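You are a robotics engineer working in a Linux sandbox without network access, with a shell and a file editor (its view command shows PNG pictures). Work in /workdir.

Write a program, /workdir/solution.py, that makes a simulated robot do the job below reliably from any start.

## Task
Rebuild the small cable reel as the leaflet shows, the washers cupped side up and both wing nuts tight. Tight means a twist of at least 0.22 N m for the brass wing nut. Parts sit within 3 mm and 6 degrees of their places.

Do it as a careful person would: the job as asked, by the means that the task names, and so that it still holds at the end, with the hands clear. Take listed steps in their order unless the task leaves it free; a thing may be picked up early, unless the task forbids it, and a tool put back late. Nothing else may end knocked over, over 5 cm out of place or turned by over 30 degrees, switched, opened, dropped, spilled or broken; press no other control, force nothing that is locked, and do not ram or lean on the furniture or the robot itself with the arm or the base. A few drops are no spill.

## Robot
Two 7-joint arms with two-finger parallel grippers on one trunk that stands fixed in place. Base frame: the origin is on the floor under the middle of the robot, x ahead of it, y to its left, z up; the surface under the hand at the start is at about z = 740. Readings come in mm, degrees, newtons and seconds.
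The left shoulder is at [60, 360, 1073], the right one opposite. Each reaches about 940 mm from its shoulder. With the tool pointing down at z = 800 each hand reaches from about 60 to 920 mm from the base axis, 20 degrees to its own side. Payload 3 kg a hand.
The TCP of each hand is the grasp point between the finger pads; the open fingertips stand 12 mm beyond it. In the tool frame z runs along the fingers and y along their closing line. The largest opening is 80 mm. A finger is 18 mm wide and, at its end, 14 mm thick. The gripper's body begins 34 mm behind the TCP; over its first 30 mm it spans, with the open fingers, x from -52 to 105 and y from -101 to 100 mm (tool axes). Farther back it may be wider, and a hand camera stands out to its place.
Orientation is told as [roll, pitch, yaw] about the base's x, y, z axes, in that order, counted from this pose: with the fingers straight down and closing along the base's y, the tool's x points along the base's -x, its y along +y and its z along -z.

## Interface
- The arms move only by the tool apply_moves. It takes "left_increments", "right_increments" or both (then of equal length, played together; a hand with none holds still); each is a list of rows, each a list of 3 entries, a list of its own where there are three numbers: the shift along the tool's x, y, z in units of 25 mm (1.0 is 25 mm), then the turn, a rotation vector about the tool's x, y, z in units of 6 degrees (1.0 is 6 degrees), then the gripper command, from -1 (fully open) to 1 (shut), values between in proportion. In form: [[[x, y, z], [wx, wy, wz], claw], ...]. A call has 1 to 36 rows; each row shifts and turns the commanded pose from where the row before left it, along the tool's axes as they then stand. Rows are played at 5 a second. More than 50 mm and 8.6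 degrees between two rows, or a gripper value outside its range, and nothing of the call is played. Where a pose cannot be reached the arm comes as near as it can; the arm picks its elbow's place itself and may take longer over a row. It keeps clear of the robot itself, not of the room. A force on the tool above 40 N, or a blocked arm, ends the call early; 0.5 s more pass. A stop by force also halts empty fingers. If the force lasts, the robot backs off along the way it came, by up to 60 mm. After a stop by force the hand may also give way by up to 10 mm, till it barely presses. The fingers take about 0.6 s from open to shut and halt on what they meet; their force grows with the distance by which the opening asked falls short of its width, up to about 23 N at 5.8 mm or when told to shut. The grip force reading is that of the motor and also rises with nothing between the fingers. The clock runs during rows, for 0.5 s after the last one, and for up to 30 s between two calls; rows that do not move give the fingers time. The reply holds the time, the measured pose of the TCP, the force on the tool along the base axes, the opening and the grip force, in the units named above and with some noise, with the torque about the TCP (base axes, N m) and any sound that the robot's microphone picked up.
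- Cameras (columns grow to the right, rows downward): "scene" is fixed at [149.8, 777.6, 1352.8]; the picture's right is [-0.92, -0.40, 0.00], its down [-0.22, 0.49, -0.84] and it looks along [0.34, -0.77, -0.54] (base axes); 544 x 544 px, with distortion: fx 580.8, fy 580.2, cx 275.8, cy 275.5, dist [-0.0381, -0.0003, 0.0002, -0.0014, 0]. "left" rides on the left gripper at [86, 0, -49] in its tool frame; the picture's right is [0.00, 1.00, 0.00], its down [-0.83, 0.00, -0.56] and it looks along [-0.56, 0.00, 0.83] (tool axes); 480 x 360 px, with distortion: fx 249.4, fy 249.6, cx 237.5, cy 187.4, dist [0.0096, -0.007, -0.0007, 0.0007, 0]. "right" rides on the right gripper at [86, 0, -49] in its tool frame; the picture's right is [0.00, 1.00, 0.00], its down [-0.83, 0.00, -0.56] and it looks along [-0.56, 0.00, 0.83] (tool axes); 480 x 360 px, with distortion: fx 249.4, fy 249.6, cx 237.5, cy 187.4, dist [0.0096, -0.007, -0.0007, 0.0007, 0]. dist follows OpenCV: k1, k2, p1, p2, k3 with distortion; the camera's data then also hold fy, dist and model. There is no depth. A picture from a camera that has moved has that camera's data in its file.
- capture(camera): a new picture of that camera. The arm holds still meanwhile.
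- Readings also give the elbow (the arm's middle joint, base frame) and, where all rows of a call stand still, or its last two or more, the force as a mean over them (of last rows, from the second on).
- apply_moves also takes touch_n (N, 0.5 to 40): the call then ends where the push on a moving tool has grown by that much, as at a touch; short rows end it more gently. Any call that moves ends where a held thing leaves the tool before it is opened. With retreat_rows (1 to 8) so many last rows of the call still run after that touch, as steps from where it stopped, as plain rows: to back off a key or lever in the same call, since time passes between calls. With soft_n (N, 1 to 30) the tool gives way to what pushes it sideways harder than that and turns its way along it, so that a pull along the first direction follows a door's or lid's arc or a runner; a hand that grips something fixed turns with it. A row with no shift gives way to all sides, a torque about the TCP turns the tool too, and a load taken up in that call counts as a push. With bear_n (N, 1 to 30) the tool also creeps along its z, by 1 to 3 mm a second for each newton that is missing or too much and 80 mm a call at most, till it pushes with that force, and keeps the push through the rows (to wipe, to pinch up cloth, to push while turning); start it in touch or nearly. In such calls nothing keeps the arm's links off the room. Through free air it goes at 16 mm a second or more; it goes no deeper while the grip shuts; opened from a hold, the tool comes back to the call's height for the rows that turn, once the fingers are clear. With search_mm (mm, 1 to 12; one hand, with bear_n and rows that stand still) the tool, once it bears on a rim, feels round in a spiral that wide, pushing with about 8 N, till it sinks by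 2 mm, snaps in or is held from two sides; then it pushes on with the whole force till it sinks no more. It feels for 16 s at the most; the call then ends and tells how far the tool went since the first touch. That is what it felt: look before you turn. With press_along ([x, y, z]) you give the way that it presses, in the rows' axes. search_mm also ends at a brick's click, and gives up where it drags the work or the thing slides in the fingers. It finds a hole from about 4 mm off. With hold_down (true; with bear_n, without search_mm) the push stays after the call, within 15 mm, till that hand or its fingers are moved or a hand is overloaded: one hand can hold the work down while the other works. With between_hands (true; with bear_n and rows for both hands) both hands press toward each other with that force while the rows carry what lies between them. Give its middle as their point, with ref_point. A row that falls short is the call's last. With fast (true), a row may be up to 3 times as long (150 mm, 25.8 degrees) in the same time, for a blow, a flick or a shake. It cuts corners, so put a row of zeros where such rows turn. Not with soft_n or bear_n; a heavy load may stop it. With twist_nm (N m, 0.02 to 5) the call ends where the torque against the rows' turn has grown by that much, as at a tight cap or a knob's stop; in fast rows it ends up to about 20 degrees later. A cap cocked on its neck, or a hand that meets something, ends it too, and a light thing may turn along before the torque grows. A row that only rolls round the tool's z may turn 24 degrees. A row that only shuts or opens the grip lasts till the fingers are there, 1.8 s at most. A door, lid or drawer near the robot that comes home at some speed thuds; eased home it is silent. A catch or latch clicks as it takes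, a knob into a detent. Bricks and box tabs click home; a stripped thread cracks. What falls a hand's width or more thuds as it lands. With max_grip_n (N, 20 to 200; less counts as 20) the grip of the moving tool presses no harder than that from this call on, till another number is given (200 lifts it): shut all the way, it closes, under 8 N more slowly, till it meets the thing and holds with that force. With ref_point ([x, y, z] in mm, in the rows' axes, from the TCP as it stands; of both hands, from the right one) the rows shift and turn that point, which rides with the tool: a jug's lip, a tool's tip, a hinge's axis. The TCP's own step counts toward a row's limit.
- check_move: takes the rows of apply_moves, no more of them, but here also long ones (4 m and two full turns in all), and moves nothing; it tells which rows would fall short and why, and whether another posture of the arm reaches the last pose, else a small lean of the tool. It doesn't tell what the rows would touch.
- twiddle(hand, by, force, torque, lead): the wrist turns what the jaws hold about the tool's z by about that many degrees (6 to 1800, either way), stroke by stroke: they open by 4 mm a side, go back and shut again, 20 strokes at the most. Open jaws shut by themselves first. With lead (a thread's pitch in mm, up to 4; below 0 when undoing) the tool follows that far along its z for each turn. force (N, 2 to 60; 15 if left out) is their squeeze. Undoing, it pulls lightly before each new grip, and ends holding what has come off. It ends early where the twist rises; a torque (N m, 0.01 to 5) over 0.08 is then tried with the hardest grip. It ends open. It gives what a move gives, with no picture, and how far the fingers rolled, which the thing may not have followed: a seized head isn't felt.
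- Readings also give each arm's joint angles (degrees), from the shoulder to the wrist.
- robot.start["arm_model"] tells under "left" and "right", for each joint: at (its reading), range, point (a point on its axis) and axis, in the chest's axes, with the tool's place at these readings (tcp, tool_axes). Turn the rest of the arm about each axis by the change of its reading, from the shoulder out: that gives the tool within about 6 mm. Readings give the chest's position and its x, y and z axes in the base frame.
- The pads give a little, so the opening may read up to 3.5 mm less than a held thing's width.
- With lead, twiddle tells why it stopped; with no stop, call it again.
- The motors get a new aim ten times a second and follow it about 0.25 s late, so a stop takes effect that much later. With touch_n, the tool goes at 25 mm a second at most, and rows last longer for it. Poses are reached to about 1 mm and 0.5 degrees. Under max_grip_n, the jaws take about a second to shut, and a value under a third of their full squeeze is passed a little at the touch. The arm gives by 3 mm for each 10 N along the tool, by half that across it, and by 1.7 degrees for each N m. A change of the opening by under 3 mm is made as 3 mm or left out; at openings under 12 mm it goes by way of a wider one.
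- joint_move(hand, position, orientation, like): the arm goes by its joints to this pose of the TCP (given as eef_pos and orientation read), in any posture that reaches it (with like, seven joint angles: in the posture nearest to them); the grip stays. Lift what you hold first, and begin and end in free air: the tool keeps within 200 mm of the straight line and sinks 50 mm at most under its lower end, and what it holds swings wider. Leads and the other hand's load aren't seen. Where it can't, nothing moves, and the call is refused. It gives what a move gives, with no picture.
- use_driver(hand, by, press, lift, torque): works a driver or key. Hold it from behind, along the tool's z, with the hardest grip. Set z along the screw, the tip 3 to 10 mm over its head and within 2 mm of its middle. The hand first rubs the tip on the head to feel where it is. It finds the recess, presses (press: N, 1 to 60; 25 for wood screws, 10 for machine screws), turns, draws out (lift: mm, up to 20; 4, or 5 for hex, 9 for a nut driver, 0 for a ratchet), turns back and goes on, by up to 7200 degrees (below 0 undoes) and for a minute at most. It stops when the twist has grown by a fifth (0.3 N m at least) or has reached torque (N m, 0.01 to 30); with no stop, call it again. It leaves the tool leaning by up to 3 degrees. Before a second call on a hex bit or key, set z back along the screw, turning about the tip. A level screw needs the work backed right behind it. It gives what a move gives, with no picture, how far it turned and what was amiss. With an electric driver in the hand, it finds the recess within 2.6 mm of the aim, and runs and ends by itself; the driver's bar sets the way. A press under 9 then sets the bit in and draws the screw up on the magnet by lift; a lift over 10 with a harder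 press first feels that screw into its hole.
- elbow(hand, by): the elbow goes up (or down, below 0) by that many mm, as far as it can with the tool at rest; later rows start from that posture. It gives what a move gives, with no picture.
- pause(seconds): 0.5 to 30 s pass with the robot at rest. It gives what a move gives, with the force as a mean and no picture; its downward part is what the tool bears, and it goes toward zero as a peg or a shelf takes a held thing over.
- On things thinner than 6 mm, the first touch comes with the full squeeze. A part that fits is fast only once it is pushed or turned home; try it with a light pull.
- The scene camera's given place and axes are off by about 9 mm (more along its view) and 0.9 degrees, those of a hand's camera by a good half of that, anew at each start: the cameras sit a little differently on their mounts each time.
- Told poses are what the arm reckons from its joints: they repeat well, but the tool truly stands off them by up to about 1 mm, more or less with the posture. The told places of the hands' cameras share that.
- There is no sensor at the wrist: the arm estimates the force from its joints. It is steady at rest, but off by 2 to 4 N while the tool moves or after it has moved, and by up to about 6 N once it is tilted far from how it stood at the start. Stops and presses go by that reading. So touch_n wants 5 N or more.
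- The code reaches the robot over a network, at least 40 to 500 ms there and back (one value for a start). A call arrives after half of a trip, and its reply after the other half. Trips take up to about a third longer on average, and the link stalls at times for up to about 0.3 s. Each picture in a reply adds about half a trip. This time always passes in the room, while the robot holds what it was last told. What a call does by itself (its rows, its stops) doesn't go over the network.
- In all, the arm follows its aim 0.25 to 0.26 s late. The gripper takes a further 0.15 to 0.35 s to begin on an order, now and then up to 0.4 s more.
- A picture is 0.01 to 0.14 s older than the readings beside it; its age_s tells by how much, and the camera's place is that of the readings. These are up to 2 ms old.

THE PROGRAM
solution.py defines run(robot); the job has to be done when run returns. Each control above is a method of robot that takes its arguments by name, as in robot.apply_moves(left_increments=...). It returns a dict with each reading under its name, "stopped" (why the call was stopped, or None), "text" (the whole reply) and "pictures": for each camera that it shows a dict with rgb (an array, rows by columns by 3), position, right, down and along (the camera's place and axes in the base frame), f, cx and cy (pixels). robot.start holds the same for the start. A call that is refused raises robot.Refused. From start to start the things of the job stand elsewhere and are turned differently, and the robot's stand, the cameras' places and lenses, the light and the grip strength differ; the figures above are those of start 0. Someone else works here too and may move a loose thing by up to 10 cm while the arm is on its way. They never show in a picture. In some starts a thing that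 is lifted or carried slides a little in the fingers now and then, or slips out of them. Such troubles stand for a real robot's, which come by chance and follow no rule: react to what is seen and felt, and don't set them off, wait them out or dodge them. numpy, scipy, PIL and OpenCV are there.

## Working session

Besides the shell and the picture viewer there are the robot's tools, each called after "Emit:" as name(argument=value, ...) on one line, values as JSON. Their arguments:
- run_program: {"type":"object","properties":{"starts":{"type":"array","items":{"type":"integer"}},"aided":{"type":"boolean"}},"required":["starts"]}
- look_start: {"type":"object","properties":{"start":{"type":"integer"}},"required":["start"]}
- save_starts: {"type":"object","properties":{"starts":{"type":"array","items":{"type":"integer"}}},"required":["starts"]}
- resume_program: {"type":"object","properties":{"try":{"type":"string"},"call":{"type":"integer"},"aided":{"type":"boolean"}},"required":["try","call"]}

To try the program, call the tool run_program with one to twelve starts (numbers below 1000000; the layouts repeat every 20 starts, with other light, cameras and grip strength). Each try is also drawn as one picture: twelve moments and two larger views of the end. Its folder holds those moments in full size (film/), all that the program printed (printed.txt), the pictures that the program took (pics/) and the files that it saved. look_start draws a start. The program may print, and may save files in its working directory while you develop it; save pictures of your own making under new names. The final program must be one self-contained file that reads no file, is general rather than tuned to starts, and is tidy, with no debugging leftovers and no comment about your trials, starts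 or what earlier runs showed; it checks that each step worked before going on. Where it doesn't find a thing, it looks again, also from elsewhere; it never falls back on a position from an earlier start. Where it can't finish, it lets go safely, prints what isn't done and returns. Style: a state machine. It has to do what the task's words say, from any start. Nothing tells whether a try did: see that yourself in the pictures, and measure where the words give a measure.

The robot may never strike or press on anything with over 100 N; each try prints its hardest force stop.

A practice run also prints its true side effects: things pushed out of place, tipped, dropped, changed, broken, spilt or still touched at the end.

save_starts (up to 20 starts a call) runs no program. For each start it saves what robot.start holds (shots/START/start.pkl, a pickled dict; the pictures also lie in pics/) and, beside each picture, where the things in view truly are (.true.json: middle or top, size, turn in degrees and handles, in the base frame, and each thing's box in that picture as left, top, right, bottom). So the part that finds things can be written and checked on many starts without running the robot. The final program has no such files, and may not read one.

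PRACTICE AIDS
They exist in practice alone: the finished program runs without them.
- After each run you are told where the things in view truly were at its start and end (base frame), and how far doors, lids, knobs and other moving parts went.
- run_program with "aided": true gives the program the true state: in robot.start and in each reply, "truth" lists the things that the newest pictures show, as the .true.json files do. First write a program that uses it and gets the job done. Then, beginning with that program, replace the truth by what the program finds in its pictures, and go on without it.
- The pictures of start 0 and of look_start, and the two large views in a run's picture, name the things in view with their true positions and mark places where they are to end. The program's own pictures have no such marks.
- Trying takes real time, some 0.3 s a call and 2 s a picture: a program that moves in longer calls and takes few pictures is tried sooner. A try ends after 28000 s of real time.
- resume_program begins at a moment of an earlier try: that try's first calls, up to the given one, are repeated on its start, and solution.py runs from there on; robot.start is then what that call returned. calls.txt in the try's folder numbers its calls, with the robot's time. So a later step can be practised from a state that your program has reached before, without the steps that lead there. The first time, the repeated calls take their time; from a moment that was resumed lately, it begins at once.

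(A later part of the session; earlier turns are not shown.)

View /workdir/m.png

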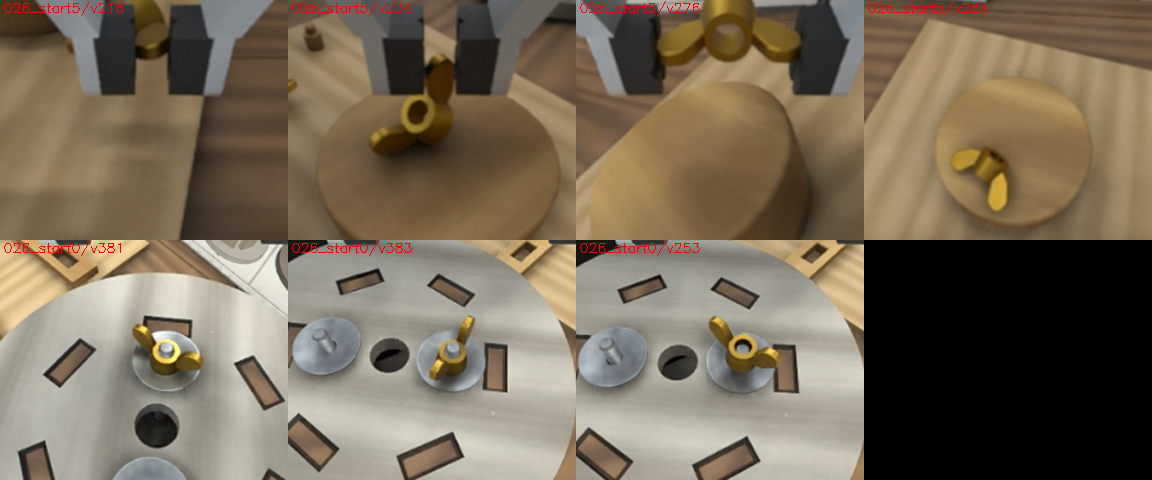

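View /workdir/m2.png

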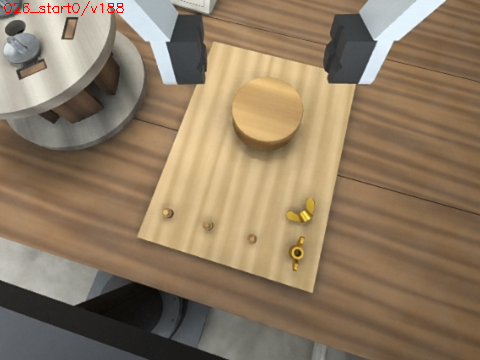

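```bash
cd /workdir && wc -l src/*.py && cat src/a_motion.py
```

```text
  307 src/a_motion.py
  290 src/b_vision.py
  354 src/c_parts.py
  173 src/d_job.py
  107 src/e_staves.py
  128 src/f_top.py
  127 src/g_washers.py
  235 src/h_nuts.py
   10 src/i_run.py
 1731 total
"""Rebuilds the small cable reel: six staves, top flange, two washers, two wing nuts."""
import itertools
import math

import cv2
import numpy as np
from scipy.ndimage import map_coordinates
from scipy.spatial.transform import Rotation

UP = np.array([0.0, 0.0, 1.0])
TOOL_DOWN = np.diag([-1.0, 1.0, -1.0])
CAMERA_PLACE = np.array([86.0, 0.0, -49.0])
CAMERA_AXIS = np.array([-0.562, 0.0, 0.827])
CAMERA_SLANT = 34.2
SHOULDER = {"left": np.array([60.0, 360.0, 1073.0]), "right": np.array([60.0, -360.0, 1073.0])}
FINGERTIP, FINGER_WIDTH = 12.0, 18.0
WRIST_BEHIND, WRIST_ASIDE, EASY_STRETCH = 207.0, 88.0, 690.0


class Trouble(Exception):
    """A step did not work out."""


def vec(*values):
    return np.array(values, float)


def norm(v):
    return float(np.linalg.norm(v))


def wrap(angle, period=360.0):
    return (angle + period / 2) % period - period / 2


def heading(v):
    return math.degrees(math.atan2(v[1], v[0]))


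def toward(angle):
    return vec(math.cos(math.radians(angle)), math.sin(math.radians(angle)), 0.0)


def turn(roll=0.0, pitch=0.0, yaw=0.0):
    return Rotation.from_euler("xyz", [roll, pitch, yaw], degrees=True).as_matrix()


def spin(rotvec):
    return Rotation.from_rotvec(rotvec, degrees=True).as_matrix()


def rotvec_of(matrix):
    return Rotation.from_matrix(matrix).as_rotvec(degrees=True)


def tool_axes(angles):
    return turn(*angles) @ TOOL_DOWN


def angles_of(axes, near_yaw):
    angles = Rotation.from_matrix(axes @ TOOL_DOWN).as_euler("xyz", degrees=True)
    angles[2] = near_yaw + wrap(angles[2] - near_yaw)
    return angles


def at_height(p, z):
    return vec(p[0], p[1], z)


def off_segment(p, a, b):
    """How far p is from the line between a and b."""
    part = np.clip((p - a) @ (b - a) / ((b - a) @ (b - a)), 0.0, 1.0)
    return norm(p - a - part * (b - a))


class Link:
    """The robot and its newest readings."""

    def __init__(self, robot):
        self.robot = robot
        self.reading = dict(robot.start)
        self.stopped = None

    def call(self, name, **arguments):
        try:
            reply = getattr(self.robot, name)(**arguments)
        except self.robot.Refused as refusal:
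            reply = {"stopped": f"refused: {refusal}", "text": ""}
        self.reading.update(reply)
        self.stopped = reply["stopped"] or ("out of reach" if "out of reach" in reply["text"] else None)
        return reply


class Hand:
    """One arm. Keeps the commanded pose; its yaw counts on past a full turn, as the wrist does."""

    def __init__(self, link, side):
        self.link, self.side = link, side
        self.camera_fix, self.colour_cast = np.zeros(6), np.zeros(3, np.float32)
        self.angles = np.zeros(3)
        self.claw = -1.0
        self.angles[2] = self.wrist_yaw()
        self.sync()
        self.mount = self.tool.inverse() @ camera_pose(link.reading["pictures"][side])

    def read(self, name):
        return np.array(self.link.reading[f"{self.side}_{name}"], float)

    @property
    def gap(self):
        return float(self.read("finger_gap"))

    @property
    def true_pos(self):
        return self.read("eef_pos")

    @property
    def true_axes(self):
        return tool_axes(self.read("orientation"))

    @property
    def tool(self):
        return Pose(self.true_pos, self.true_axes)

    @property
    def aim(self):
        return Pose(self.pos, self.axes)

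    @property
    def axes(self):
        return tool_axes(self.angles)

    def bearing(self, p):
        return heading(np.asarray(p) - SHOULDER[self.side])

    def wrist_yaw(self):
        sign = 1 if self.side == "left" else -1
        return self.bearing(self.true_pos) + sign * self.read("joint angles")[6]

    def easy_yaw(self, p):
        """The yaw at which the wrist is in the middle of its range, with the tool at p."""
        return self.bearing(p) + (-45.0 if self.side == "left" else 45.0)

    def pick_yaw(self, p, yaw, period=180.0):
        middle = self.easy_yaw(p)
        return middle + wrap(yaw - middle, period)

    def stretch(self, pose):
        """How far the wrist is from the shoulder with the tool in this pose."""
        along = pose.axes[:, 2]
        arm = pose.pos - WRIST_BEHIND * along - SHOULDER[self.side]
        aside = arm - (arm @ along) * along
        return norm(arm - WRIST_ASIDE * aside / max(norm(aside), 1e-6))

    def angles_for(self, pose):
        return angles_of(pose.axes, self.easy_yaw(pose.pos))

    def strain(self, *poses):
        """How awkward the worst of these tool poses is; above 100 it is hardly in reach."""
        costs = []
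        for pose in poses:
            twist = abs(self.angles_for(pose)[2] - self.easy_yaw(pose.pos))
            costs.append(2.5 * max(0.0, self.stretch(pose) - 665.0) + 0.02 * twist + 10.0 * max(0.0, twist - 143.0))
        return max(costs)

    def sync(self):
        self.pos = self.true_pos
        self.angles = angles_of(self.true_axes, self.angles[2])

    def row_to(self, pos, angles):
        """The row that leads to this pose, which becomes the commanded one."""
        axes = self.axes
        row = [list(axes.T @ (pos - self.pos) / 25.0), list(rotvec_of(axes.T @ tool_axes(angles)) / 6.0), self.claw]
        self.pos, self.angles = np.array(pos, float), np.array(angles, float)
        return row

    def rows_to(self, pos=None, angles=None, step=40.0, count=None):
        p0, a0 = self.pos, self.angles
        shift = np.zeros(3) if pos is None else np.asarray(pos, float) - p0
        swing = np.zeros(3) if angles is None else np.asarray(angles, float) - a0
        if count is None:
            count = max(1, math.ceil(norm(shift) / step), math.ceil((abs(swing[0]) + norm(swing[1:])) / 8.3))
        return [self.row_to(p0 + shift * k / count, a0 + swing * k / count) for k in range(1, count + 1)]

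    def still(self, count=1):
        return [[[0.0, 0.0, 0.0], [0.0, 0.0, 0.0], self.claw] for _ in range(count)]

    def play(self, rows, **options):
        """Plays the rows; True if all of them ran and were reached."""
        for first in range(0, len(rows), 36):
            self.link.call("apply_moves", **{f"{self.side}_increments": rows[first:first + 36]}, **options)
            if self.link.stopped:
                self.angles[2] = self.wrist_yaw()
                self.sync()
                return False
        return True

    def rows_through(self, poses, step=40.0):
        return [row for pose in poses for row in self.rows_to(pose.pos, self.angles_for(pose), step)]

    def go(self, *poses, step=40.0):
        """Goes through free air by way of these poses."""
        if not self.play(self.rows_through(poses, step) + self.still(2)):
            raise Trouble(f"the {self.side} hand did not get through: {self.link.stopped}")

    def led(self, pose):
        """The pose to ask for so as to get to this one, if the arm goes on lagging as it does now."""
        return Pose(pose.pos + self.pos - self.true_pos, self.axes @ self.true_axes.T @ pose.axes)

    def steer(self, pose, step=10.0):
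        self.go(self.led(pose), step=step)

    def feel(self, pose, step=4.0, force=8.0):
        """Goes slowly to the pose; False if it meets something on the way."""
        return self.play(self.rows_through([self.led(pose)], step), touch_n=force)

    def travel(self, pose, height):
        """Goes up to the height, across, and down to the pose."""
        way = [self.aim.at(height)] if self.pos[2] < height - 5 else []
        way += [self.drawn_in(pose.at(height))] if pose.pos[2] < height - 5 else []
        self.go(*way, pose)

    def drawn_in(self, pose):
        """The pose, shifted toward the shoulder if it is too far away."""
        while self.stretch(pose) > EASY_STRETCH:
            pose = pose.shifted(-5.0 * toward(self.bearing(pose.pos)))
        return pose

    def set_gap(self, gap):
        self.claw = float(np.clip(1.0 - gap / 40.0, -1.0, 1.0))

    def open_to(self, gap):
        self.set_gap(gap)
        self.play(self.still())

    def look(self):
        picture = self.link.call("capture", camera=self.side)["pictures"][self.side]
        return View(picture, self)

    def viewpoint(self, target, distance, yaw, slant):
        """The pose from which the camera sees the target from that far, slanting that much from straight down."""
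        axes = tool_axes((0.0, CAMERA_SLANT - slant, yaw))
        return self.drawn_in(Pose(target - axes @ (distance * CAMERA_AXIS + CAMERA_PLACE), axes))

    def look_at(self, target, distance, yaw, slant, height=None):
        pose = self.viewpoint(target, distance, yaw, slant)
        self.travel(pose, pose.pos[2] if height is None else height)
        return self.look()


class Pair:
    """Both open hands at opposite sides of a flange's rim; they move as if the flange were between them."""

    def __init__(self, hands, grips, flange, spread, half_turn):
        self.hands, self.grips, self.half_turn = hands, grips, half_turn
        self.link = hands[0].link
        self.aim, self.spread = flange, spread

    def tools(self, flange, spread):
        return [flange @ grip.shifted(spread * toward(heading(grip.pos))) for grip in self.grips]

    def middle(self, places):
        """Where the flange is with the tools at these places."""
        tools = [tool.pos for tool in self.tools(self.aim, self.spread)]
        swing = wrap(heading(places[0] - places[1]) - heading(tools[0] - tools[1]))
        return self.aim.shifted(np.mean(places, 0) - np.mean(tools, 0)).turned(swing)

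    @property
    def flange(self):
        return self.middle([hand.true_pos for hand in self.hands])

    @property
    def squeeze(self):
        """By how much each hand is kept from coming nearer to the other."""
        left, right = self.hands
        return (norm(left.true_pos - right.true_pos) - norm(left.pos - right.pos)) / 2

    def led(self, flange):
        """The pose to ask for so as to get the flange there, if the arms go on lagging as they do now."""
        return flange.shifted(self.aim.pos - self.flange.pos).turned(wrap(self.aim.yaw - self.flange.yaw))

    def carry(self, *flanges, spread=None, step=15.0, **options):
        """True if the hands got there."""
        rows = {hand: [] for hand in self.hands}
        for flange in flanges:
            shift, swing = flange.pos - self.aim.pos, wrap(flange.yaw - self.aim.yaw)
            widen = 0.0 if spread is None else spread - self.spread
            count = max(1, math.ceil(max(norm(shift), abs(widen), 3.0 * abs(swing)) / step))
            for part in np.arange(1, count + 1) / count:
                between = Pose(self.aim.pos + part * shift, yaw=self.aim.yaw + part * swing)
                for hand, tool in zip(self.hands, self.tools(between, self.spread + part * widen)):
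                    rows[hand].append(hand.row_to(tool.pos, angles_of(tool.axes, hand.angles[2])))
            self.aim, self.spread = flange, self.spread + widen
        for hand in self.hands:
            rows[hand] += hand.still(2)
        for first in range(0, len(rows[self.hands[0]]), 36):
            self.link.call("apply_moves", **{f"{hand.side}_increments": rows[hand][first:first + 36] for hand in self.hands}, **options)
            if self.link.stopped:
                for hand in self.hands:
                    hand.sync()
                self.aim = self.flange
                return False
        return True

    def go(self, *flanges, **options):
        if not self.carry(*flanges, **options):
            raise Trouble(f"the hands did not get through: {self.link.stopped}")
```

```bash
cd /workdir && cat src/b_vision.py src/c_parts.py
```

```text
# ---------------------------------------------------------------- seeing

class Pose:
    """Place and axes of a thing."""

    def __init__(self, pos, axes=None, yaw=0.0):
        self.pos = np.array(pos, float)
        self.axes = turn(yaw=yaw) if axes is None else np.array(axes, float)

    @property
    def yaw(self):
        return heading(self.axes[:, 0])

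    @property
    def tilt(self):
        return math.degrees(math.acos(min(1.0, max(-1.0, self.axes[2, 2]))))

    def out(self, points):
        return np.asarray(points, float) @ self.axes.T + self.pos

    def into(self, points):
        return (np.asarray(points, float) - self.pos) @ self.axes

    def __matmul__(self, other):
        return Pose(self.out(other.pos), self.axes @ other.axes)

    def inverse(self):
        return Pose(-self.pos @ self.axes, self.axes.T)

    def shifted(self, shift):
        return Pose(self.pos + shift, self.axes)

    def raised(self, rise):
        return self.shifted(rise * UP)

    def at(self, height):
        return Pose(at_height(self.pos, height), self.axes)

    def backed(self, distance):
        """Drawn back along its own z."""
        return self.shifted(-distance * self.axes[:, 2])

    def turned(self, yaw):
        """Turned about its own z."""
        return Pose(self.pos, self.axes @ turn(yaw=yaw))

    def nudged(self, step):
        """Shifted and turned along its own axes."""
        return Pose(self.out(step[:3]), self.axes @ spin(step[3:6]))


def camera_pose(picture):
    u, _, vt = np.linalg.svd(np.array([picture["right"], picture["down"], picture["along"]], float).T)
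    return Pose(picture["position"], u @ vt)


def block(pose, low, high):
    """A box that hides what is behind it."""
    return pose, np.array(low, float), np.array(high, float)


class View:
    """A picture of a hand's camera, and how the room maps into it."""

    def __init__(self, picture, hand):
        self.hand = hand
        self.rgb = cv2.GaussianBlur(np.asarray(picture["rgb"], np.float32), (0, 0), 0.6)
        self.log = np.log(self.rgb + 6.0) - hand.colour_cast
        self.tool = Pose(hand.true_pos, camera_pose(picture).axes @ hand.mount.axes.T)
        self.told = self.tool @ hand.mount
        self.focal = vec(picture["f"], picture.get("fy", picture["f"]))
        self.centre = vec(picture["cx"], picture["cy"])
        self.dist = np.array(picture.get("dist", np.zeros(5)), float)
        self.fingers = []
        for sign in (1, -1):
            for x, near, far, z0, z1 in ((10.5, -1.5, 15.5, -13.5, 13.5), (12.5, 0.0, 29.0, -60.0, -9.0)):
                y0, y1 = sorted((sign * (hand.gap / 2 + near), sign * (hand.gap / 2 + far)))
                self.fingers.append(block(self.tool, (-x, y0, z0), (x, y1, z1)))

    @property
    def camera(self):
        return self.told.nudged(self.hand.camera_fix)

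    def project(self, points, camera=None):
        q = (camera or self.camera).into(points)
        depth = np.maximum(q[..., 2], 1e-3)
        x, y = np.clip(q[..., 0] / depth, -2, 2), np.clip(q[..., 1] / depth, -2, 2)
        k1, k2, p1, p2, k3 = self.dist
        r = np.minimum(x * x + y * y, 2.0)
        radial = 1 + r * (k1 + r * (k2 + r * k3))
        return np.stack([x * radial + 2 * p1 * x * y + p2 * (r + 2 * x * x),
                         y * radial + p1 * (r + 2 * y * y) + 2 * p2 * x * y], -1) * self.focal + self.centre

    def ray(self, pixel):
        lens = np.array([[self.focal[0], 0, self.centre[0]], [0, self.focal[1], self.centre[1]], [0, 0, 1]])
        flat = cv2.undistortPoints(np.asarray(pixel, float).reshape(1, 1, 2), lens, self.dist).ravel()
        return self.camera.axes @ np.r_[flat, 1.0] / math.hypot(norm(flat), 1.0)

    def on_level(self, pixel, z):
        eye, ray = self.camera.pos, self.ray(pixel)
        return eye + ray * (z - eye[2]) / min(ray[2], -1e-3)

    def sees(self, points, blocks=()):
        """Which of the points are in the picture and behind neither a finger nor one of the blocks."""
        camera = self.camera
        pixels = self.project(points, camera)
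        rows, columns = self.rgb.shape[:2]
        seen = np.all((pixels > 4) & (pixels < (columns - 5, rows - 5)), -1) & (camera.into(points)[..., 2] > 10)
        for pose, low, high in (*self.fingers, *blocks):
            eye = pose.into(camera.pos)
            ray = pose.into(points) - eye
            ray = np.where(np.abs(ray) < 1e-6, 1e-6, ray)
            a, b = (low - eye) / ray, (high - eye) / ray
            enter, leave = np.minimum(a, b).max(-1), np.maximum(a, b).min(-1)
            seen &= ~((enter < leave) & (enter < 1.0) & (leave > 0.0))
        return seen

    def sample(self, image, points):
        return pick_pixels(image, self.project(points))

    def plan(self, image, middle, half, cell):
        """The image as seen from straight above at the height of middle: values, where they hold, and their places."""
        ticks = np.arange(-half, half + cell / 2, cell)
        x, y = np.meshgrid(middle[0] + ticks, middle[1] + ticks, indexing="ij")
        points = np.stack([x, y, np.full_like(x, middle[2])], -1)
        return self.sample(image, points), self.sees(points), points

    @property
    def blue(self):
        return self.log[..., 2]

    @property
    def brassiness(self):
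        return self.log[..., 1] - self.log[..., 2]

    @property
    def greyness(self):
        return self.log[..., 2] - self.log[..., 0]

    @property
    def yellowness(self):
        return self.log[..., 1] - 0.55 * self.log[..., 0] - 0.45 * self.log[..., 2]

    @property
    def brown(self):
        """1 where the picture shows dark wood, as of the staves and the table."""
        smooth = cv2.GaussianBlur(np.dstack([self.greyness, self.yellowness]), (0, 0), 1.5)
        return ((smooth[..., 0] < -0.16) & (smooth[..., 1] < 0.006)).astype(np.float32)


def crossing(sightings):
    """The point nearest to the rays of these (view, pixel) pairs."""
    across = [np.eye(3) - np.outer(view.ray(pixel), view.ray(pixel)) for view, pixel in sightings]
    return np.linalg.solve(sum(across), sum(a @ view.camera.pos for a, (view, _) in zip(across, sightings)))


def pick_pixels(image, pixels):
    return map_coordinates(image, [pixels[..., 1], pixels[..., 0]], order=1, mode="nearest")


def segment(a, b, bright, spacing=3.0, margin=1.5):
    """Rows of an outline: point, direction of the edge, direction of its brighter side."""
    a, b = np.array(a, float), np.array(b, float)
    length = norm(b - a)
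    along = (b - a) / length
    steps = np.linspace(margin, length - margin, max(2, round(length / spacing)))
    return np.c_[a + steps[:, None] * along, np.tile(np.r_[along, bright], (len(steps), 1))]


def circle(middle, radius, count, bright_outside):
    angles = np.arange(count) * 2 * np.pi / count
    out = np.stack([np.cos(angles), np.sin(angles), 0 * angles], 1)
    return np.c_[np.asarray(middle, float) + radius * out, np.cross(UP, out), out if bright_outside else -out]


def rectangle(pose, half_x, half_y, bright_outside, spacing=3.0):
    sign = 1 if bright_outside else -1
    sides = [segment((k * half_x, -half_y, 0), (k * half_x, half_y, 0), (k * sign, 0, 0), spacing, 2.5) for k in (-1, 1)]
    sides += [segment((-half_x, k * half_y, 0), (half_x, k * half_y, 0), (0, k * sign, 0), spacing, 2.5) for k in (-1, 1)]
    return placed(np.vstack(sides), pose)


def placed(outline, pose):
    return np.c_[pose.out(outline[:, :3]), outline[:, 3:6] @ pose.axes.T, outline[:, 6:] @ pose.axes.T]


def find_edges(view, image, outline, reach, either_way=False):
    """Looks across each piece of the outline for its edge; gives pixels, normals and which were found."""
    points = outline[:, :3]
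    pixels = view.project(points)
    along = view.project(points + outline[:, 3:6]) - pixels
    along /= np.maximum(np.linalg.norm(along, axis=1, keepdims=True), 1e-9)
    normal = np.stack([-along[:, 1], along[:, 0]], 1)
    normal *= np.sign((normal * (view.project(points + outline[:, 6:]) - pixels)).sum(1))[:, None]
    offsets = np.arange(-reach - 1.25, reach + 1.26, 0.25)
    line = pixels[:, None] + offsets[None, :, None] * normal[:, None]
    profile = sum(pick_pixels(image, line + k * along[:, None]) for k in (-1, 0, 1)) / 3
    slope, offsets = (profile[:, 8:] - profile[:, :-8]) / 2.0, offsets[4:-4]
    if either_way:
        slope = np.abs(slope)
    peak = (slope[:, 1:-1] >= slope[:, :-2]) & (slope[:, 1:-1] >= slope[:, 2:])
    best = 1 + (peak * slope[:, 1:-1] * np.exp(-0.5 * (offsets[1:-1] / reach) ** 2)).argmax(1)
    index = np.arange(len(points))
    before, top, after = slope[index, best - 1], slope[index, best], slope[index, best + 1]
    fine = np.clip(0.5 * (before - after) / np.minimum(before - 2 * top + after, -1e-9), -1, 1)
    found = peak[index, best - 1] & (top > 0.025 * np.median(profile, 1).clip(20.0))
    return pixels + (offsets[best] + 0.25 * fine)[:, None] * normal, normal, found


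class Model:
    """The edges of a thing that a camera at a given place can see, and the colour plane that shows them."""
    either_way = False

    def plane(self, view):
        return view.rgb[..., 1]

    def outline(self, eye):
        raise NotImplementedError


def fit(model, views, pose, freedom, reaches=(6, 3, 2, 1.5), blocks=(), camera_freedom=None):
    """Moves the pose till the model's edges lie on those in the views; gives it with the share of edges that match.

    freedom tells how far the pose may be off along and about its own axes (0: not at all).
    With camera_freedom the place of the camera on its hand is corrected too.
    """
    hand = views[0].hand
    spread = np.r_[freedom, np.zeros(6) if camera_freedom is None else camera_freedom].astype(float)
    free = spread > 0
    state = np.r_[np.zeros(6), hand.camera_fix]
    share = 0.0
    for reach in reaches:
        now, sightings, expected = pose.nudged(state), [], 0
        for view in views:
            outline = model.outline(now.into(view.camera.pos))
            outline = outline[view.sees(now.out(outline[:, :3]), blocks)]
            pixels, normals, found = find_edges(view, model.plane(view), placed(outline, now), reach, model.either_way)
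            sightings.append((view, outline[found, :3], pixels[found], normals[found]))
            expected += len(outline)
        if sum(len(s[1]) for s in sightings) < 12:
            return pose, 0.0

        def misses(values):
            trial = state.copy()
            trial[free] = values
            there = pose.nudged(trial)
            return np.concatenate([((view.project(there.out(points), view.told.nudged(trial[6:])) - pixels) * normals).sum(1)
                                   for view, points, pixels, normals in sightings])

        soft = max(0.3, reach / 4)
        for _ in range(4):
            values = state[free]
            miss = misses(values)
            slopes = np.stack([(misses(values + 0.01 * unit) - miss) / 0.01 for unit in np.eye(len(values))], 1)
            weight = 1 / (1 + (miss / soft) ** 2) / (2.5 * soft) ** 2
            state[free] -= np.linalg.solve(slopes.T @ (slopes * weight[:, None]) + np.diag(spread[free] ** -2.0),
                                           slopes.T @ (weight * miss) + values / spread[free] ** 2)
        hand.camera_fix = state[6:].copy()
        share = float((np.abs(misses(state[free])) < 0.8).sum() / expected)
    return pose.nudged(state), share


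def match(values, valid, inner, outer):
    """For each cell of a plan, the mean under the inner mask less the mean under the outer one."""
    weight = valid.astype(np.float32)
    means = []
    for mask in (inner, outer):
        kernel = mask.astype(np.float32) / mask.sum()
        cover = cv2.filter2D(weight, -1, kernel, borderType=cv2.BORDER_CONSTANT)
        total = cv2.filter2D(values.astype(np.float32) * weight, -1, kernel, borderType=cv2.BORDER_CONSTANT)
        means.append(np.where(cover > 0.5, total / np.maximum(cover, 1e-3), np.nan))
    return np.nan_to_num(means[0] - means[1], nan=-1.0)


def peaks(score, count, radius):
    score, found = score.copy(), []
    for _ in range(count):
        i, j = np.unravel_index(score.argmax(), score.shape)
        if score[i, j] <= 0:
            break
        found.append((i, j))
        score[max(0, i - radius):i + radius + 1, max(0, j - radius):j + radius + 1] = -1
    return found


def cell_grid(half, cell):
    ticks = np.arange(-round(half / cell), round(half / cell) + 1) * cell
    return np.meshgrid(ticks, ticks, indexing="ij")


# ---------------------------------------------------------------- the parts (mm)

TABLE = 740.0
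BOARD_HEIGHT = 9.0
FLANGE_RADIUS, FLANGE_THICKNESS = 100.0, 12.0
SLOT_CIRCLE, BOLT_OFFSET = 58.0, 34.0
BASE_HEIGHT = 17.0
STAND_HEIGHT = 44.0
BOLT_LENGTH = 109.0
STAVE_BODY, STAVE_WIDTH, STAVE_THICKNESS = 80.0, 46.0, 12.0
TENON_LENGTH, TENON_WIDTH = 11.0, 28.0
WASHER_RADIUS, WASHER_HEIGHT = 18.0, 5.0
RACK_HEIGHT = 12.0
RACK_PLACES = [(x, y) for x in (-60.0, 60.0) for y in (-68.0, 0.0, 68.0)]
PEG_ROW, PEG_PLACES, PEG_HEIGHT = -112.0, (82.0, 30.0, -27.0, -80.0), 15.0
STAND_PLACE, STAND_RADIUS = 45.0, 42.5

LYING_FLAT = (15, 15, 0, 0, 0, 10)


def slot_pose(flange, number):
    """Slot 0 lies behind a bolt; x points outward."""
    return flange @ Pose(SLOT_CIRCLE * toward(60.0 * number), yaw=60.0 * number)


def bolt_pose(flange, number):
    return flange @ Pose(BOLT_OFFSET * toward(180.0 * number))


def bolt_blocks(base):
    return [block(bolt_pose(base, k), (-5, -5, 0), (5, 5, BOLT_LENGTH + 1)) for k in (0, 1)]


def stave_blocks(stave):
    return [block(stave, (-7.5, -24.5, -1), (7.5, 24.5, STAVE_BODY + 1)),
            block(stave, (-7.5, -15.5, -TENON_LENGTH - 1), (7.5, 15.5, STAVE_BODY + TENON_LENGTH + 1))]


class Flange(Model):
    """Origin in the middle of the upper face, x along the bolts."""

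    def __init__(self, slots=range(6), holes=False):
        edges = [circle((0, 0, 0), 10.7, 14, True)]
        edges += [rectangle(slot_pose(Pose((0, 0, 0)), k), 6.35, 14.3, True) for k in slots]
        edges += [circle((k * BOLT_OFFSET, 0, 0), 4.4, 8, True) for k in (-1, 1) if holes]
        self.openings = np.vstack(edges)
        self.rim = circle((0, 0, 0), FLANGE_RADIUS - 0.3, 100, False)

    def plane(self, view):
        return view.rgb[..., 2]

    def outline(self, eye):
        rim = self.rim.copy()
        wall_seen = (rim[:, :2] @ eye[:2] / FLANGE_RADIUS - FLANGE_RADIUS) / max(eye[2], 1.0)
        rim[wall_seen > 0, 2] = -FLANGE_THICKNESS
        return np.vstack([self.openings, rim[(wall_seen <= 0) | (wall_seen > 0.25)]])


def slot_contrast(view, pose):
    """How much darker the six slots are than the wood between them."""
    ring = np.array([turn(yaw=30.0 * k) @ (SLOT_CIRCLE, y, 0) for k in range(12) for y in (-8, 0, 8)])
    light = view.sample(view.blue, pose.out(ring)).reshape(6, 2, 3).mean(2)
    return float(np.mean(light[:, 1] - light[:, 0]))


def find_flange(view, near, half, slots=range(6)):
    """A flange whose face lies at the height of the pose near; of its six like yaws, the nearest to that pose's."""
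    cell = 4.0
    values, valid, points = view.plan(view.greyness, near.pos, half, cell)
    radius = np.hypot(*cell_grid(125.0, cell))
    score = match(values, valid, (radius > 70) & (radius < 95), (radius > 107) & (radius < 125))
    best, best_share = None, 0.55
    for i, j in peaks(score, 4, 15):
        guesses = [Pose(points[i, j] + (x, y, 0), yaw=near.yaw + yaw) for x in (-6, 0, 6) for y in (-6, 0, 6) for yaw in range(-30, 30, 3)]
        guess = max(guesses, key=lambda pose: slot_contrast(view, pose))
        pose, share = fit(Flange(slots), [view], guess, (15, 15, 3, 0, 0, 10), (10, 7, 4, 2, 1.5))
        if share > best_share and abs(pose.pos[2] - near.pos[2]) < 18:
            best, best_share = pose, share
    return best


def bolt_contrast(views, flange):
    """How plainly the views show two bolts that stand on the flange's x axis."""
    total = []
    for view, k in itertools.product(views, (0, 1)):
        shank = bolt_pose(flange, k).out(np.outer(np.linspace(3, BOLT_LENGTH - 5, 30), UP))
        side = np.cross(UP, shank[0] - view.camera.pos)
        side *= 7.0 / max(norm(side), 1e-6)
        left, middle, right = (np.stack([view.sample(view.log[..., c], shank + s * side) for c in range(3)], 1) for s in (-1, 0, 1))
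        total.append(np.median(np.minimum(np.abs(middle - left).max(1), np.abs(middle - right).max(1))))
    return np.mean(total)


def along_bolts(views, flange):
    """The flange's pose, turned by whole slots so that x runs through its two bolts."""
    return max((flange.turned(yaw) for yaw in (0, 60, -60)), key=lambda pose: bolt_contrast(views, pose))


def along_holes(views, flange):
    """The flange's pose, turned by whole slots so that x runs through its two bolt holes."""
    def light(pose):
        return sum(view.sample(view.blue, np.array([bolt_pose(pose, k).pos for k in (0, 1)])).sum() for view in views)
    return min((flange.turned(yaw) for yaw in (0, 60, -60)), key=light)


class Board(Model):
    """Origin in the middle of the upper face, x along the long side."""

    def outline(self, eye):
        return rectangle(Pose((0, 0, 0)), 150.0, 110.0, False, 8.0)


def find_board(view, middle, half):
    """A board whose face lies at the height of middle."""
    cell = 5.0
    values, valid, points = view.plan(view.yellowness, middle, half, cell)
    values = np.clip((values - np.median(values[valid])) / 0.05, 0.0, 1.0).astype(np.float32) * valid
    values = cv2.morphologyEx(cv2.medianBlur(values, 3), cv2.MORPH_CLOSE, np.ones((11, 11)))
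    x, y = cell_grid(215.0, cell)
    yaws = np.arange(-90.0, 90.0, 4.0)
    scores = []
    for yaw in yaws:
        c, s, _ = toward(yaw)
        outside = np.maximum(np.abs(c * x + s * y) - 150.0, np.abs(c * y - s * x) - 110.0)
        scores.append(match(values, valid, outside < -2, (outside > 2) & (outside < 24)))
    scores = np.array(scores)
    for i, j in peaks(scores.max(0), 2, 35):
        board, share = fit(Board(), [view], Pose(points[i, j], yaw=yaws[scores[:, i, j].argmax()]), LYING_FLAT, (8, 4, 2, 1.5))
        dbg("  board", board.pos, board.yaw, share)
        if share > 0.55:
            return board
    return None


def rack_poses(board):
    return [board @ Pose((x, y, RACK_HEIGHT)) for x, y in RACK_PLACES]


class Stave(Model):
    """Origin between the lower shoulders, x through the thickness, y along the width."""

    def __init__(self, sunk):
        self.sunk = sunk

    def outline(self, eye):
        half, wide, narrow = STAVE_THICKNESS / 2, STAVE_WIDTH / 2 - 0.15, TENON_WIDTH / 2 - 0.15
        near = half if eye[0] > 0 else -half
        low, high = 2.0 - TENON_LENGTH, STAVE_BODY + TENON_LENGTH - 2.0
        edges = []
        for side in (-1, 1):
            out = (0, side, 0)
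            for y, z0, z1 in ((wide, 0, STAVE_BODY), (narrow, STAVE_BODY + 4, high), (narrow, low, 0)):
                if z0 < 0 and self.sunk:
                    continue
                x = -near if side * eye[1] > y else near
                edges.append(segment((x, side * y, z0), (x, side * y, z1), out, 2.5))
            edges.append(segment((near, side * narrow, 0), (near, side * wide, 0), -UP, 2.0))
            edges.append(segment((-near, side * (narrow + 2), STAVE_BODY), (-near, side * wide, STAVE_BODY), UP, 2.5))
        if not self.sunk:
            edges.append(segment((near, -narrow, low), (near, narrow, low), -UP, 2.0, 2.5))
        return np.vstack(edges)


class Drum(Model):
    """The bolted flange with all its staves, seen from the side."""
    either_way = True

    def plane(self, view):
        return view.rgb[..., 2]

    def outline(self, eye):
        staves = [slot_pose(Pose((0, 0, 0)), k) for k in range(6)]
        edges = [Flange(()).outline(eye)[14:]]
        for stave in staves:
            if stave.into(eye)[0] > 20:
                edges.append(placed(segment((6, -23, 0), (6, 23, 0), -UP, 2.0), stave))
                edges += [placed(segment((6, y, 0), (6, y, 25), (0, y / 23, 0), 2.0), stave) for y in (-22.85, 22.85) if np.sign(y) * stave.into(eye)[1] < 23]
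        edges = np.vstack(edges)
        return edges[edges[:, :2] @ eye[:2] > -20.0 * norm(eye[:2])]


def is_taken(view, place):
    """Whether a stave stands in this slot: it hides the wood beside the slot, and what lies behind its shoulders."""
    brown = view.brown
    patches = [[(x, side * y, z) for x in (-3, 0, 3) for y in (18, 20)] for side in (-1, 1) for z in (0, STAVE_BODY)]
    return all(view.sample(brown, place.out(patch)).mean() > 0.5 for patch in patches)


class Washer(Model):
    """Origin in the middle of the rim, z out of the hollow."""

    def __init__(self):
        self.rim = circle((0, 0, 0), WASHER_RADIUS, 48, False)

    def plane(self, view):
        return view.rgb[..., 2] - view.rgb[..., 0] + 80.0

    def outline(self, eye):
        return self.rim


def find_washers(view, middle, half, blocks=()):
    """Poses of the washers that lie level at about the height of middle."""
    cell = 2.0
    values, valid, points = view.plan(view.greyness, middle, half, cell)
    radius = np.hypot(*cell_grid(28.0, cell))
    score = match(values, valid, (radius > 7) & (radius < 15), (radius > 21) & (radius < 28))
    washers = []
    for i, j in peaks(score - 0.12, 6, 12):
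        washer, share = fit(Washer(), [view], Pose(points[i, j]), (5, 5, 3, 0, 0, 0), (4, 2, 1.5), blocks)
        if share > 0.7 and abs(washer.pos[2] - middle[2]) < 15:
            washers.append(washer)
    return washers


# A wing nut's origin is the middle of its foot; x runs along the wings and z along the bore.
WING_OUTLINE = [(7.0, 3.5), (9.3, 3.4), (14.4, 6.1), (19.3, 13.0), (18.8, 18.7), (16.0, 20.6), (11.1, 19.7), (6.5, 12.3)]
NUT_PARTS = [np.vstack([circle((0, 0, 0), 8.1, 16, True), circle((0, 0, 11.2), 7.0, 16, True)])[:, :3]]
NUT_PARTS += [np.array([(side * x, y, z) for x, z in WING_OUTLINE for y in (-1.65, 1.65)]) for side in (-1, 1)]
NUT_MIDDLE = vec(0, 0, 10.0)
NUT_SPAN, WING_TIP_HEIGHT = 38.6, 16.0


def brass_patches(view, least):
    """For each patch of brass colour with at least so many pixels: its middle pixel and its mask."""
    brassiness = view.brassiness
    mask = (brassiness > 0.53) & (view.log[..., 0] > view.log[..., 1]) & (view.rgb[..., 1] > 25)
    mask = cv2.morphologyEx(mask.astype(np.uint8), cv2.MORPH_CLOSE, np.ones((5, 5)))
    count, labels, stats, middles = cv2.connectedComponentsWithStats(mask)
    patches = [(middles[k], labels == k) for k in range(1, count) if stats[k, cv2.CC_STAT_AREA] >= least]
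    return [(middle, mask) for middle, mask in patches if np.percentile(brassiness[mask], 90) > 0.68]


def is_brass(view, point):
    return any(norm(middle - view.project(point)) < 15.0 for middle, _ in brass_patches(view, 40))


class Silhouette:
    """The patch of brass that a view shows nearest to a point, to be compared with a wing nut in some pose."""

    def __init__(self, view, point, within):
        self.view = view
        scale = view.focal[0] / norm(point - view.camera.pos)
        expected = view.project(point)
        patches = [patch for patch in brass_patches(view, 60 * scale ** 2) if norm(patch[0] - expected) < within * scale]
        if not patches:
            raise Trouble("the wing nut is not where it was")
        self.middle, mask = min(patches, key=lambda patch: norm(patch[0] - expected))
        self.size = 2 * round(30 * scale)
        self.corner = np.round(self.middle).astype(int) - self.size // 2
        near = cv2.dilate(mask.astype(np.uint8), np.ones((5, 5)))
        self.brass = self.window(np.clip((view.brassiness - 0.39) / 0.28, 0, 1) * near)
        self.valid = self.window(np.ones(mask.shape))

    def window(self, image):
        shift = np.float32([[1, 0, -self.corner[0]], [0, 1, -self.corner[1]]])
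        return cv2.warpAffine(image.astype(np.float32), shift, (self.size, self.size))

    def difference(self, nut):
        fine = 3
        drawing = np.zeros((fine * self.size, fine * self.size), np.uint8)
        for part in NUT_PARTS:
            pixels = (self.view.project(nut.out(part)) - self.corner + 0.5) * fine - 0.5
            cv2.fillConvexPoly(drawing, cv2.convexHull(np.round(16 * pixels).astype(np.int32)), 255, cv2.LINE_AA, 4)
        drawing = cv2.resize(drawing, (self.size, self.size), interpolation=cv2.INTER_AREA).astype(np.float32) / 255
        return ((cv2.GaussianBlur(drawing, (0, 0), 1.0) - self.brass) * self.valid).ravel()


def nut_misfit(silhouettes, nut):
    return sum((s.difference(nut) ** 2).sum() for s in silhouettes) / sum(s.brass.sum() for s in silhouettes)


def fit_nut(silhouettes, nut, freedom, rounds=10):
    """Moves the nut about its middle till it covers the silhouettes; gives its pose and the share of them that is missed."""
    spread = np.array(freedom, float)
    middle, step = nut @ Pose(NUT_MIDDLE), np.zeros(6)

    def posed(values):
        return middle.nudged(values) @ Pose(-NUT_MIDDLE)

    def misses(values):
        return np.concatenate([s.difference(posed(values)) for s in silhouettes])

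    probes = np.diag([0.3, 0.3, 0.3, 1.5, 1.5, 1.5])
    for _ in range(rounds):
        slopes = np.stack([(misses(step + probe) - misses(step - probe)) / (2 * probe.sum()) for probe in probes], 1)
        step -= np.linalg.solve(slopes.T @ slopes + np.diag(2.0 / spread ** 2), slopes.T @ misses(step) + 2.0 * step / spread ** 2)
    return posed(step), nut_misfit(silhouettes, posed(step))


def find_nut(views, point):
    """The pose of the wing nut near the point, standing or lying, from views of it from two sides."""
    silhouettes = [Silhouette(view, point, 25.0) for view in views]
    middle = crossing([(s.view, s.middle) for s in silhouettes])
    postures = [turn(yaw=yaw) for yaw in range(0, 180, 15)]
    postures += [turn(tilt, 0, yaw) @ turn(yaw=roll) for yaw in range(0, 360, 15) for tilt, roll in ((90, -25), (90, 0), (90, 25), (120, 0))]
    guesses = sorted((Pose(middle, axes) @ Pose(-NUT_MIDDLE) for axes in postures), key=lambda nut: nut_misfit(silhouettes, nut))
    nut, misfit = min((fit_nut(silhouettes, guess, (9, 9, 9, 30, 30, 30)) for guess in guesses[:3]), key=lambda result: result[1])
    dbg("  nut found", nut.out(NUT_MIDDLE), nut.tilt, nut.yaw, nut.axes[2, 0], misfit)
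    if misfit > 0.2:
        raise Trouble("the brass thing does not look like a wing nut")
    return nut


# ---------------------------------------------------------------- room for the hand

def lattice(xs, ys, zs):
    return np.array(list(itertools.product(xs, ys, zs)), float)


def slab(pose, half_x, half_y, height=0.0):
    return pose.out(lattice((-half_x, half_x), (-half_y, half_y), (height,)))


def disc(middle, radius):
    return circle(middle, radius, 24, True)[:, :3]


HAND_BODY = np.vstack([lattice(np.linspace(-30, 30, 7), np.linspace(-100, 100, 21), (-34, -64, -94)),
                       lattice(np.linspace(-50, 105, 16), (-24, -12, 0, 12, 24), (-34, -64))]
                      + [disc((0, 0, z), 55.0) for z in (-125, -165, -205)])
FINGER = np.vstack([lattice(np.linspace(-9, 9, 7), np.linspace(0, 14, 6), (FINGERTIP, 1.0)),
                    lattice(np.linspace(-12, 12, 7), (0, 7, 14, 21, 28), (-10, -22))])


class Relief:
    """How high the things on the table stand, on a grid of one millimetre."""
    CORNER, SIZE = vec(100, -750), (1000, 1500)

    def __init__(self, solids):
        self.fine = np.full(self.SIZE, TABLE, np.float32)
        for points in sorted(solids, key=lambda points: points[:, 2].max()):
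            cv2.fillConvexPoly(self.fine, cv2.convexHull(self.cells(points)[:, ::-1].copy()), float(points[:, 2].max()))
        self.coarse = cv2.dilate(self.fine, cv2.getStructuringElement(cv2.MORPH_ELLIPSE, (17, 17)))

    def cells(self, points):
        return np.clip(np.round(points[..., :2] - self.CORNER), 0, np.subtract(self.SIZE, 1)).astype(np.int32)

    def above(self, points, heights=None):
        """How far the lowest of the points, along their last axis but one, is above what lies under it."""
        cells = self.cells(points)
        return (points[..., 2] - (self.fine if heights is None else heights)[cells[..., 0], cells[..., 1]]).min(-1)

    def hit(self, view, pixel, height):
        """Where the pixel's ray first comes that near to what lies under it."""
        points = view.camera.pos + np.arange(60.0, 900.0)[:, None] * view.ray(pixel)
        return points[np.argmax(np.r_[self.above(points[:-1, None]) < height, True])]

    def room(self, tool, *gaps):
        """How far the hand could sink from this pose, with its fingers that far apart."""
        fingers = np.vstack([(FINGER + (0, gap / 2, 0)) * (1, side, 1) for gap in gaps for side in (-1, 1)])
        return float(min(self.above(tool.out(fingers)), self.above(tool.out(HAND_BODY), self.coarse) - 4.0))
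```

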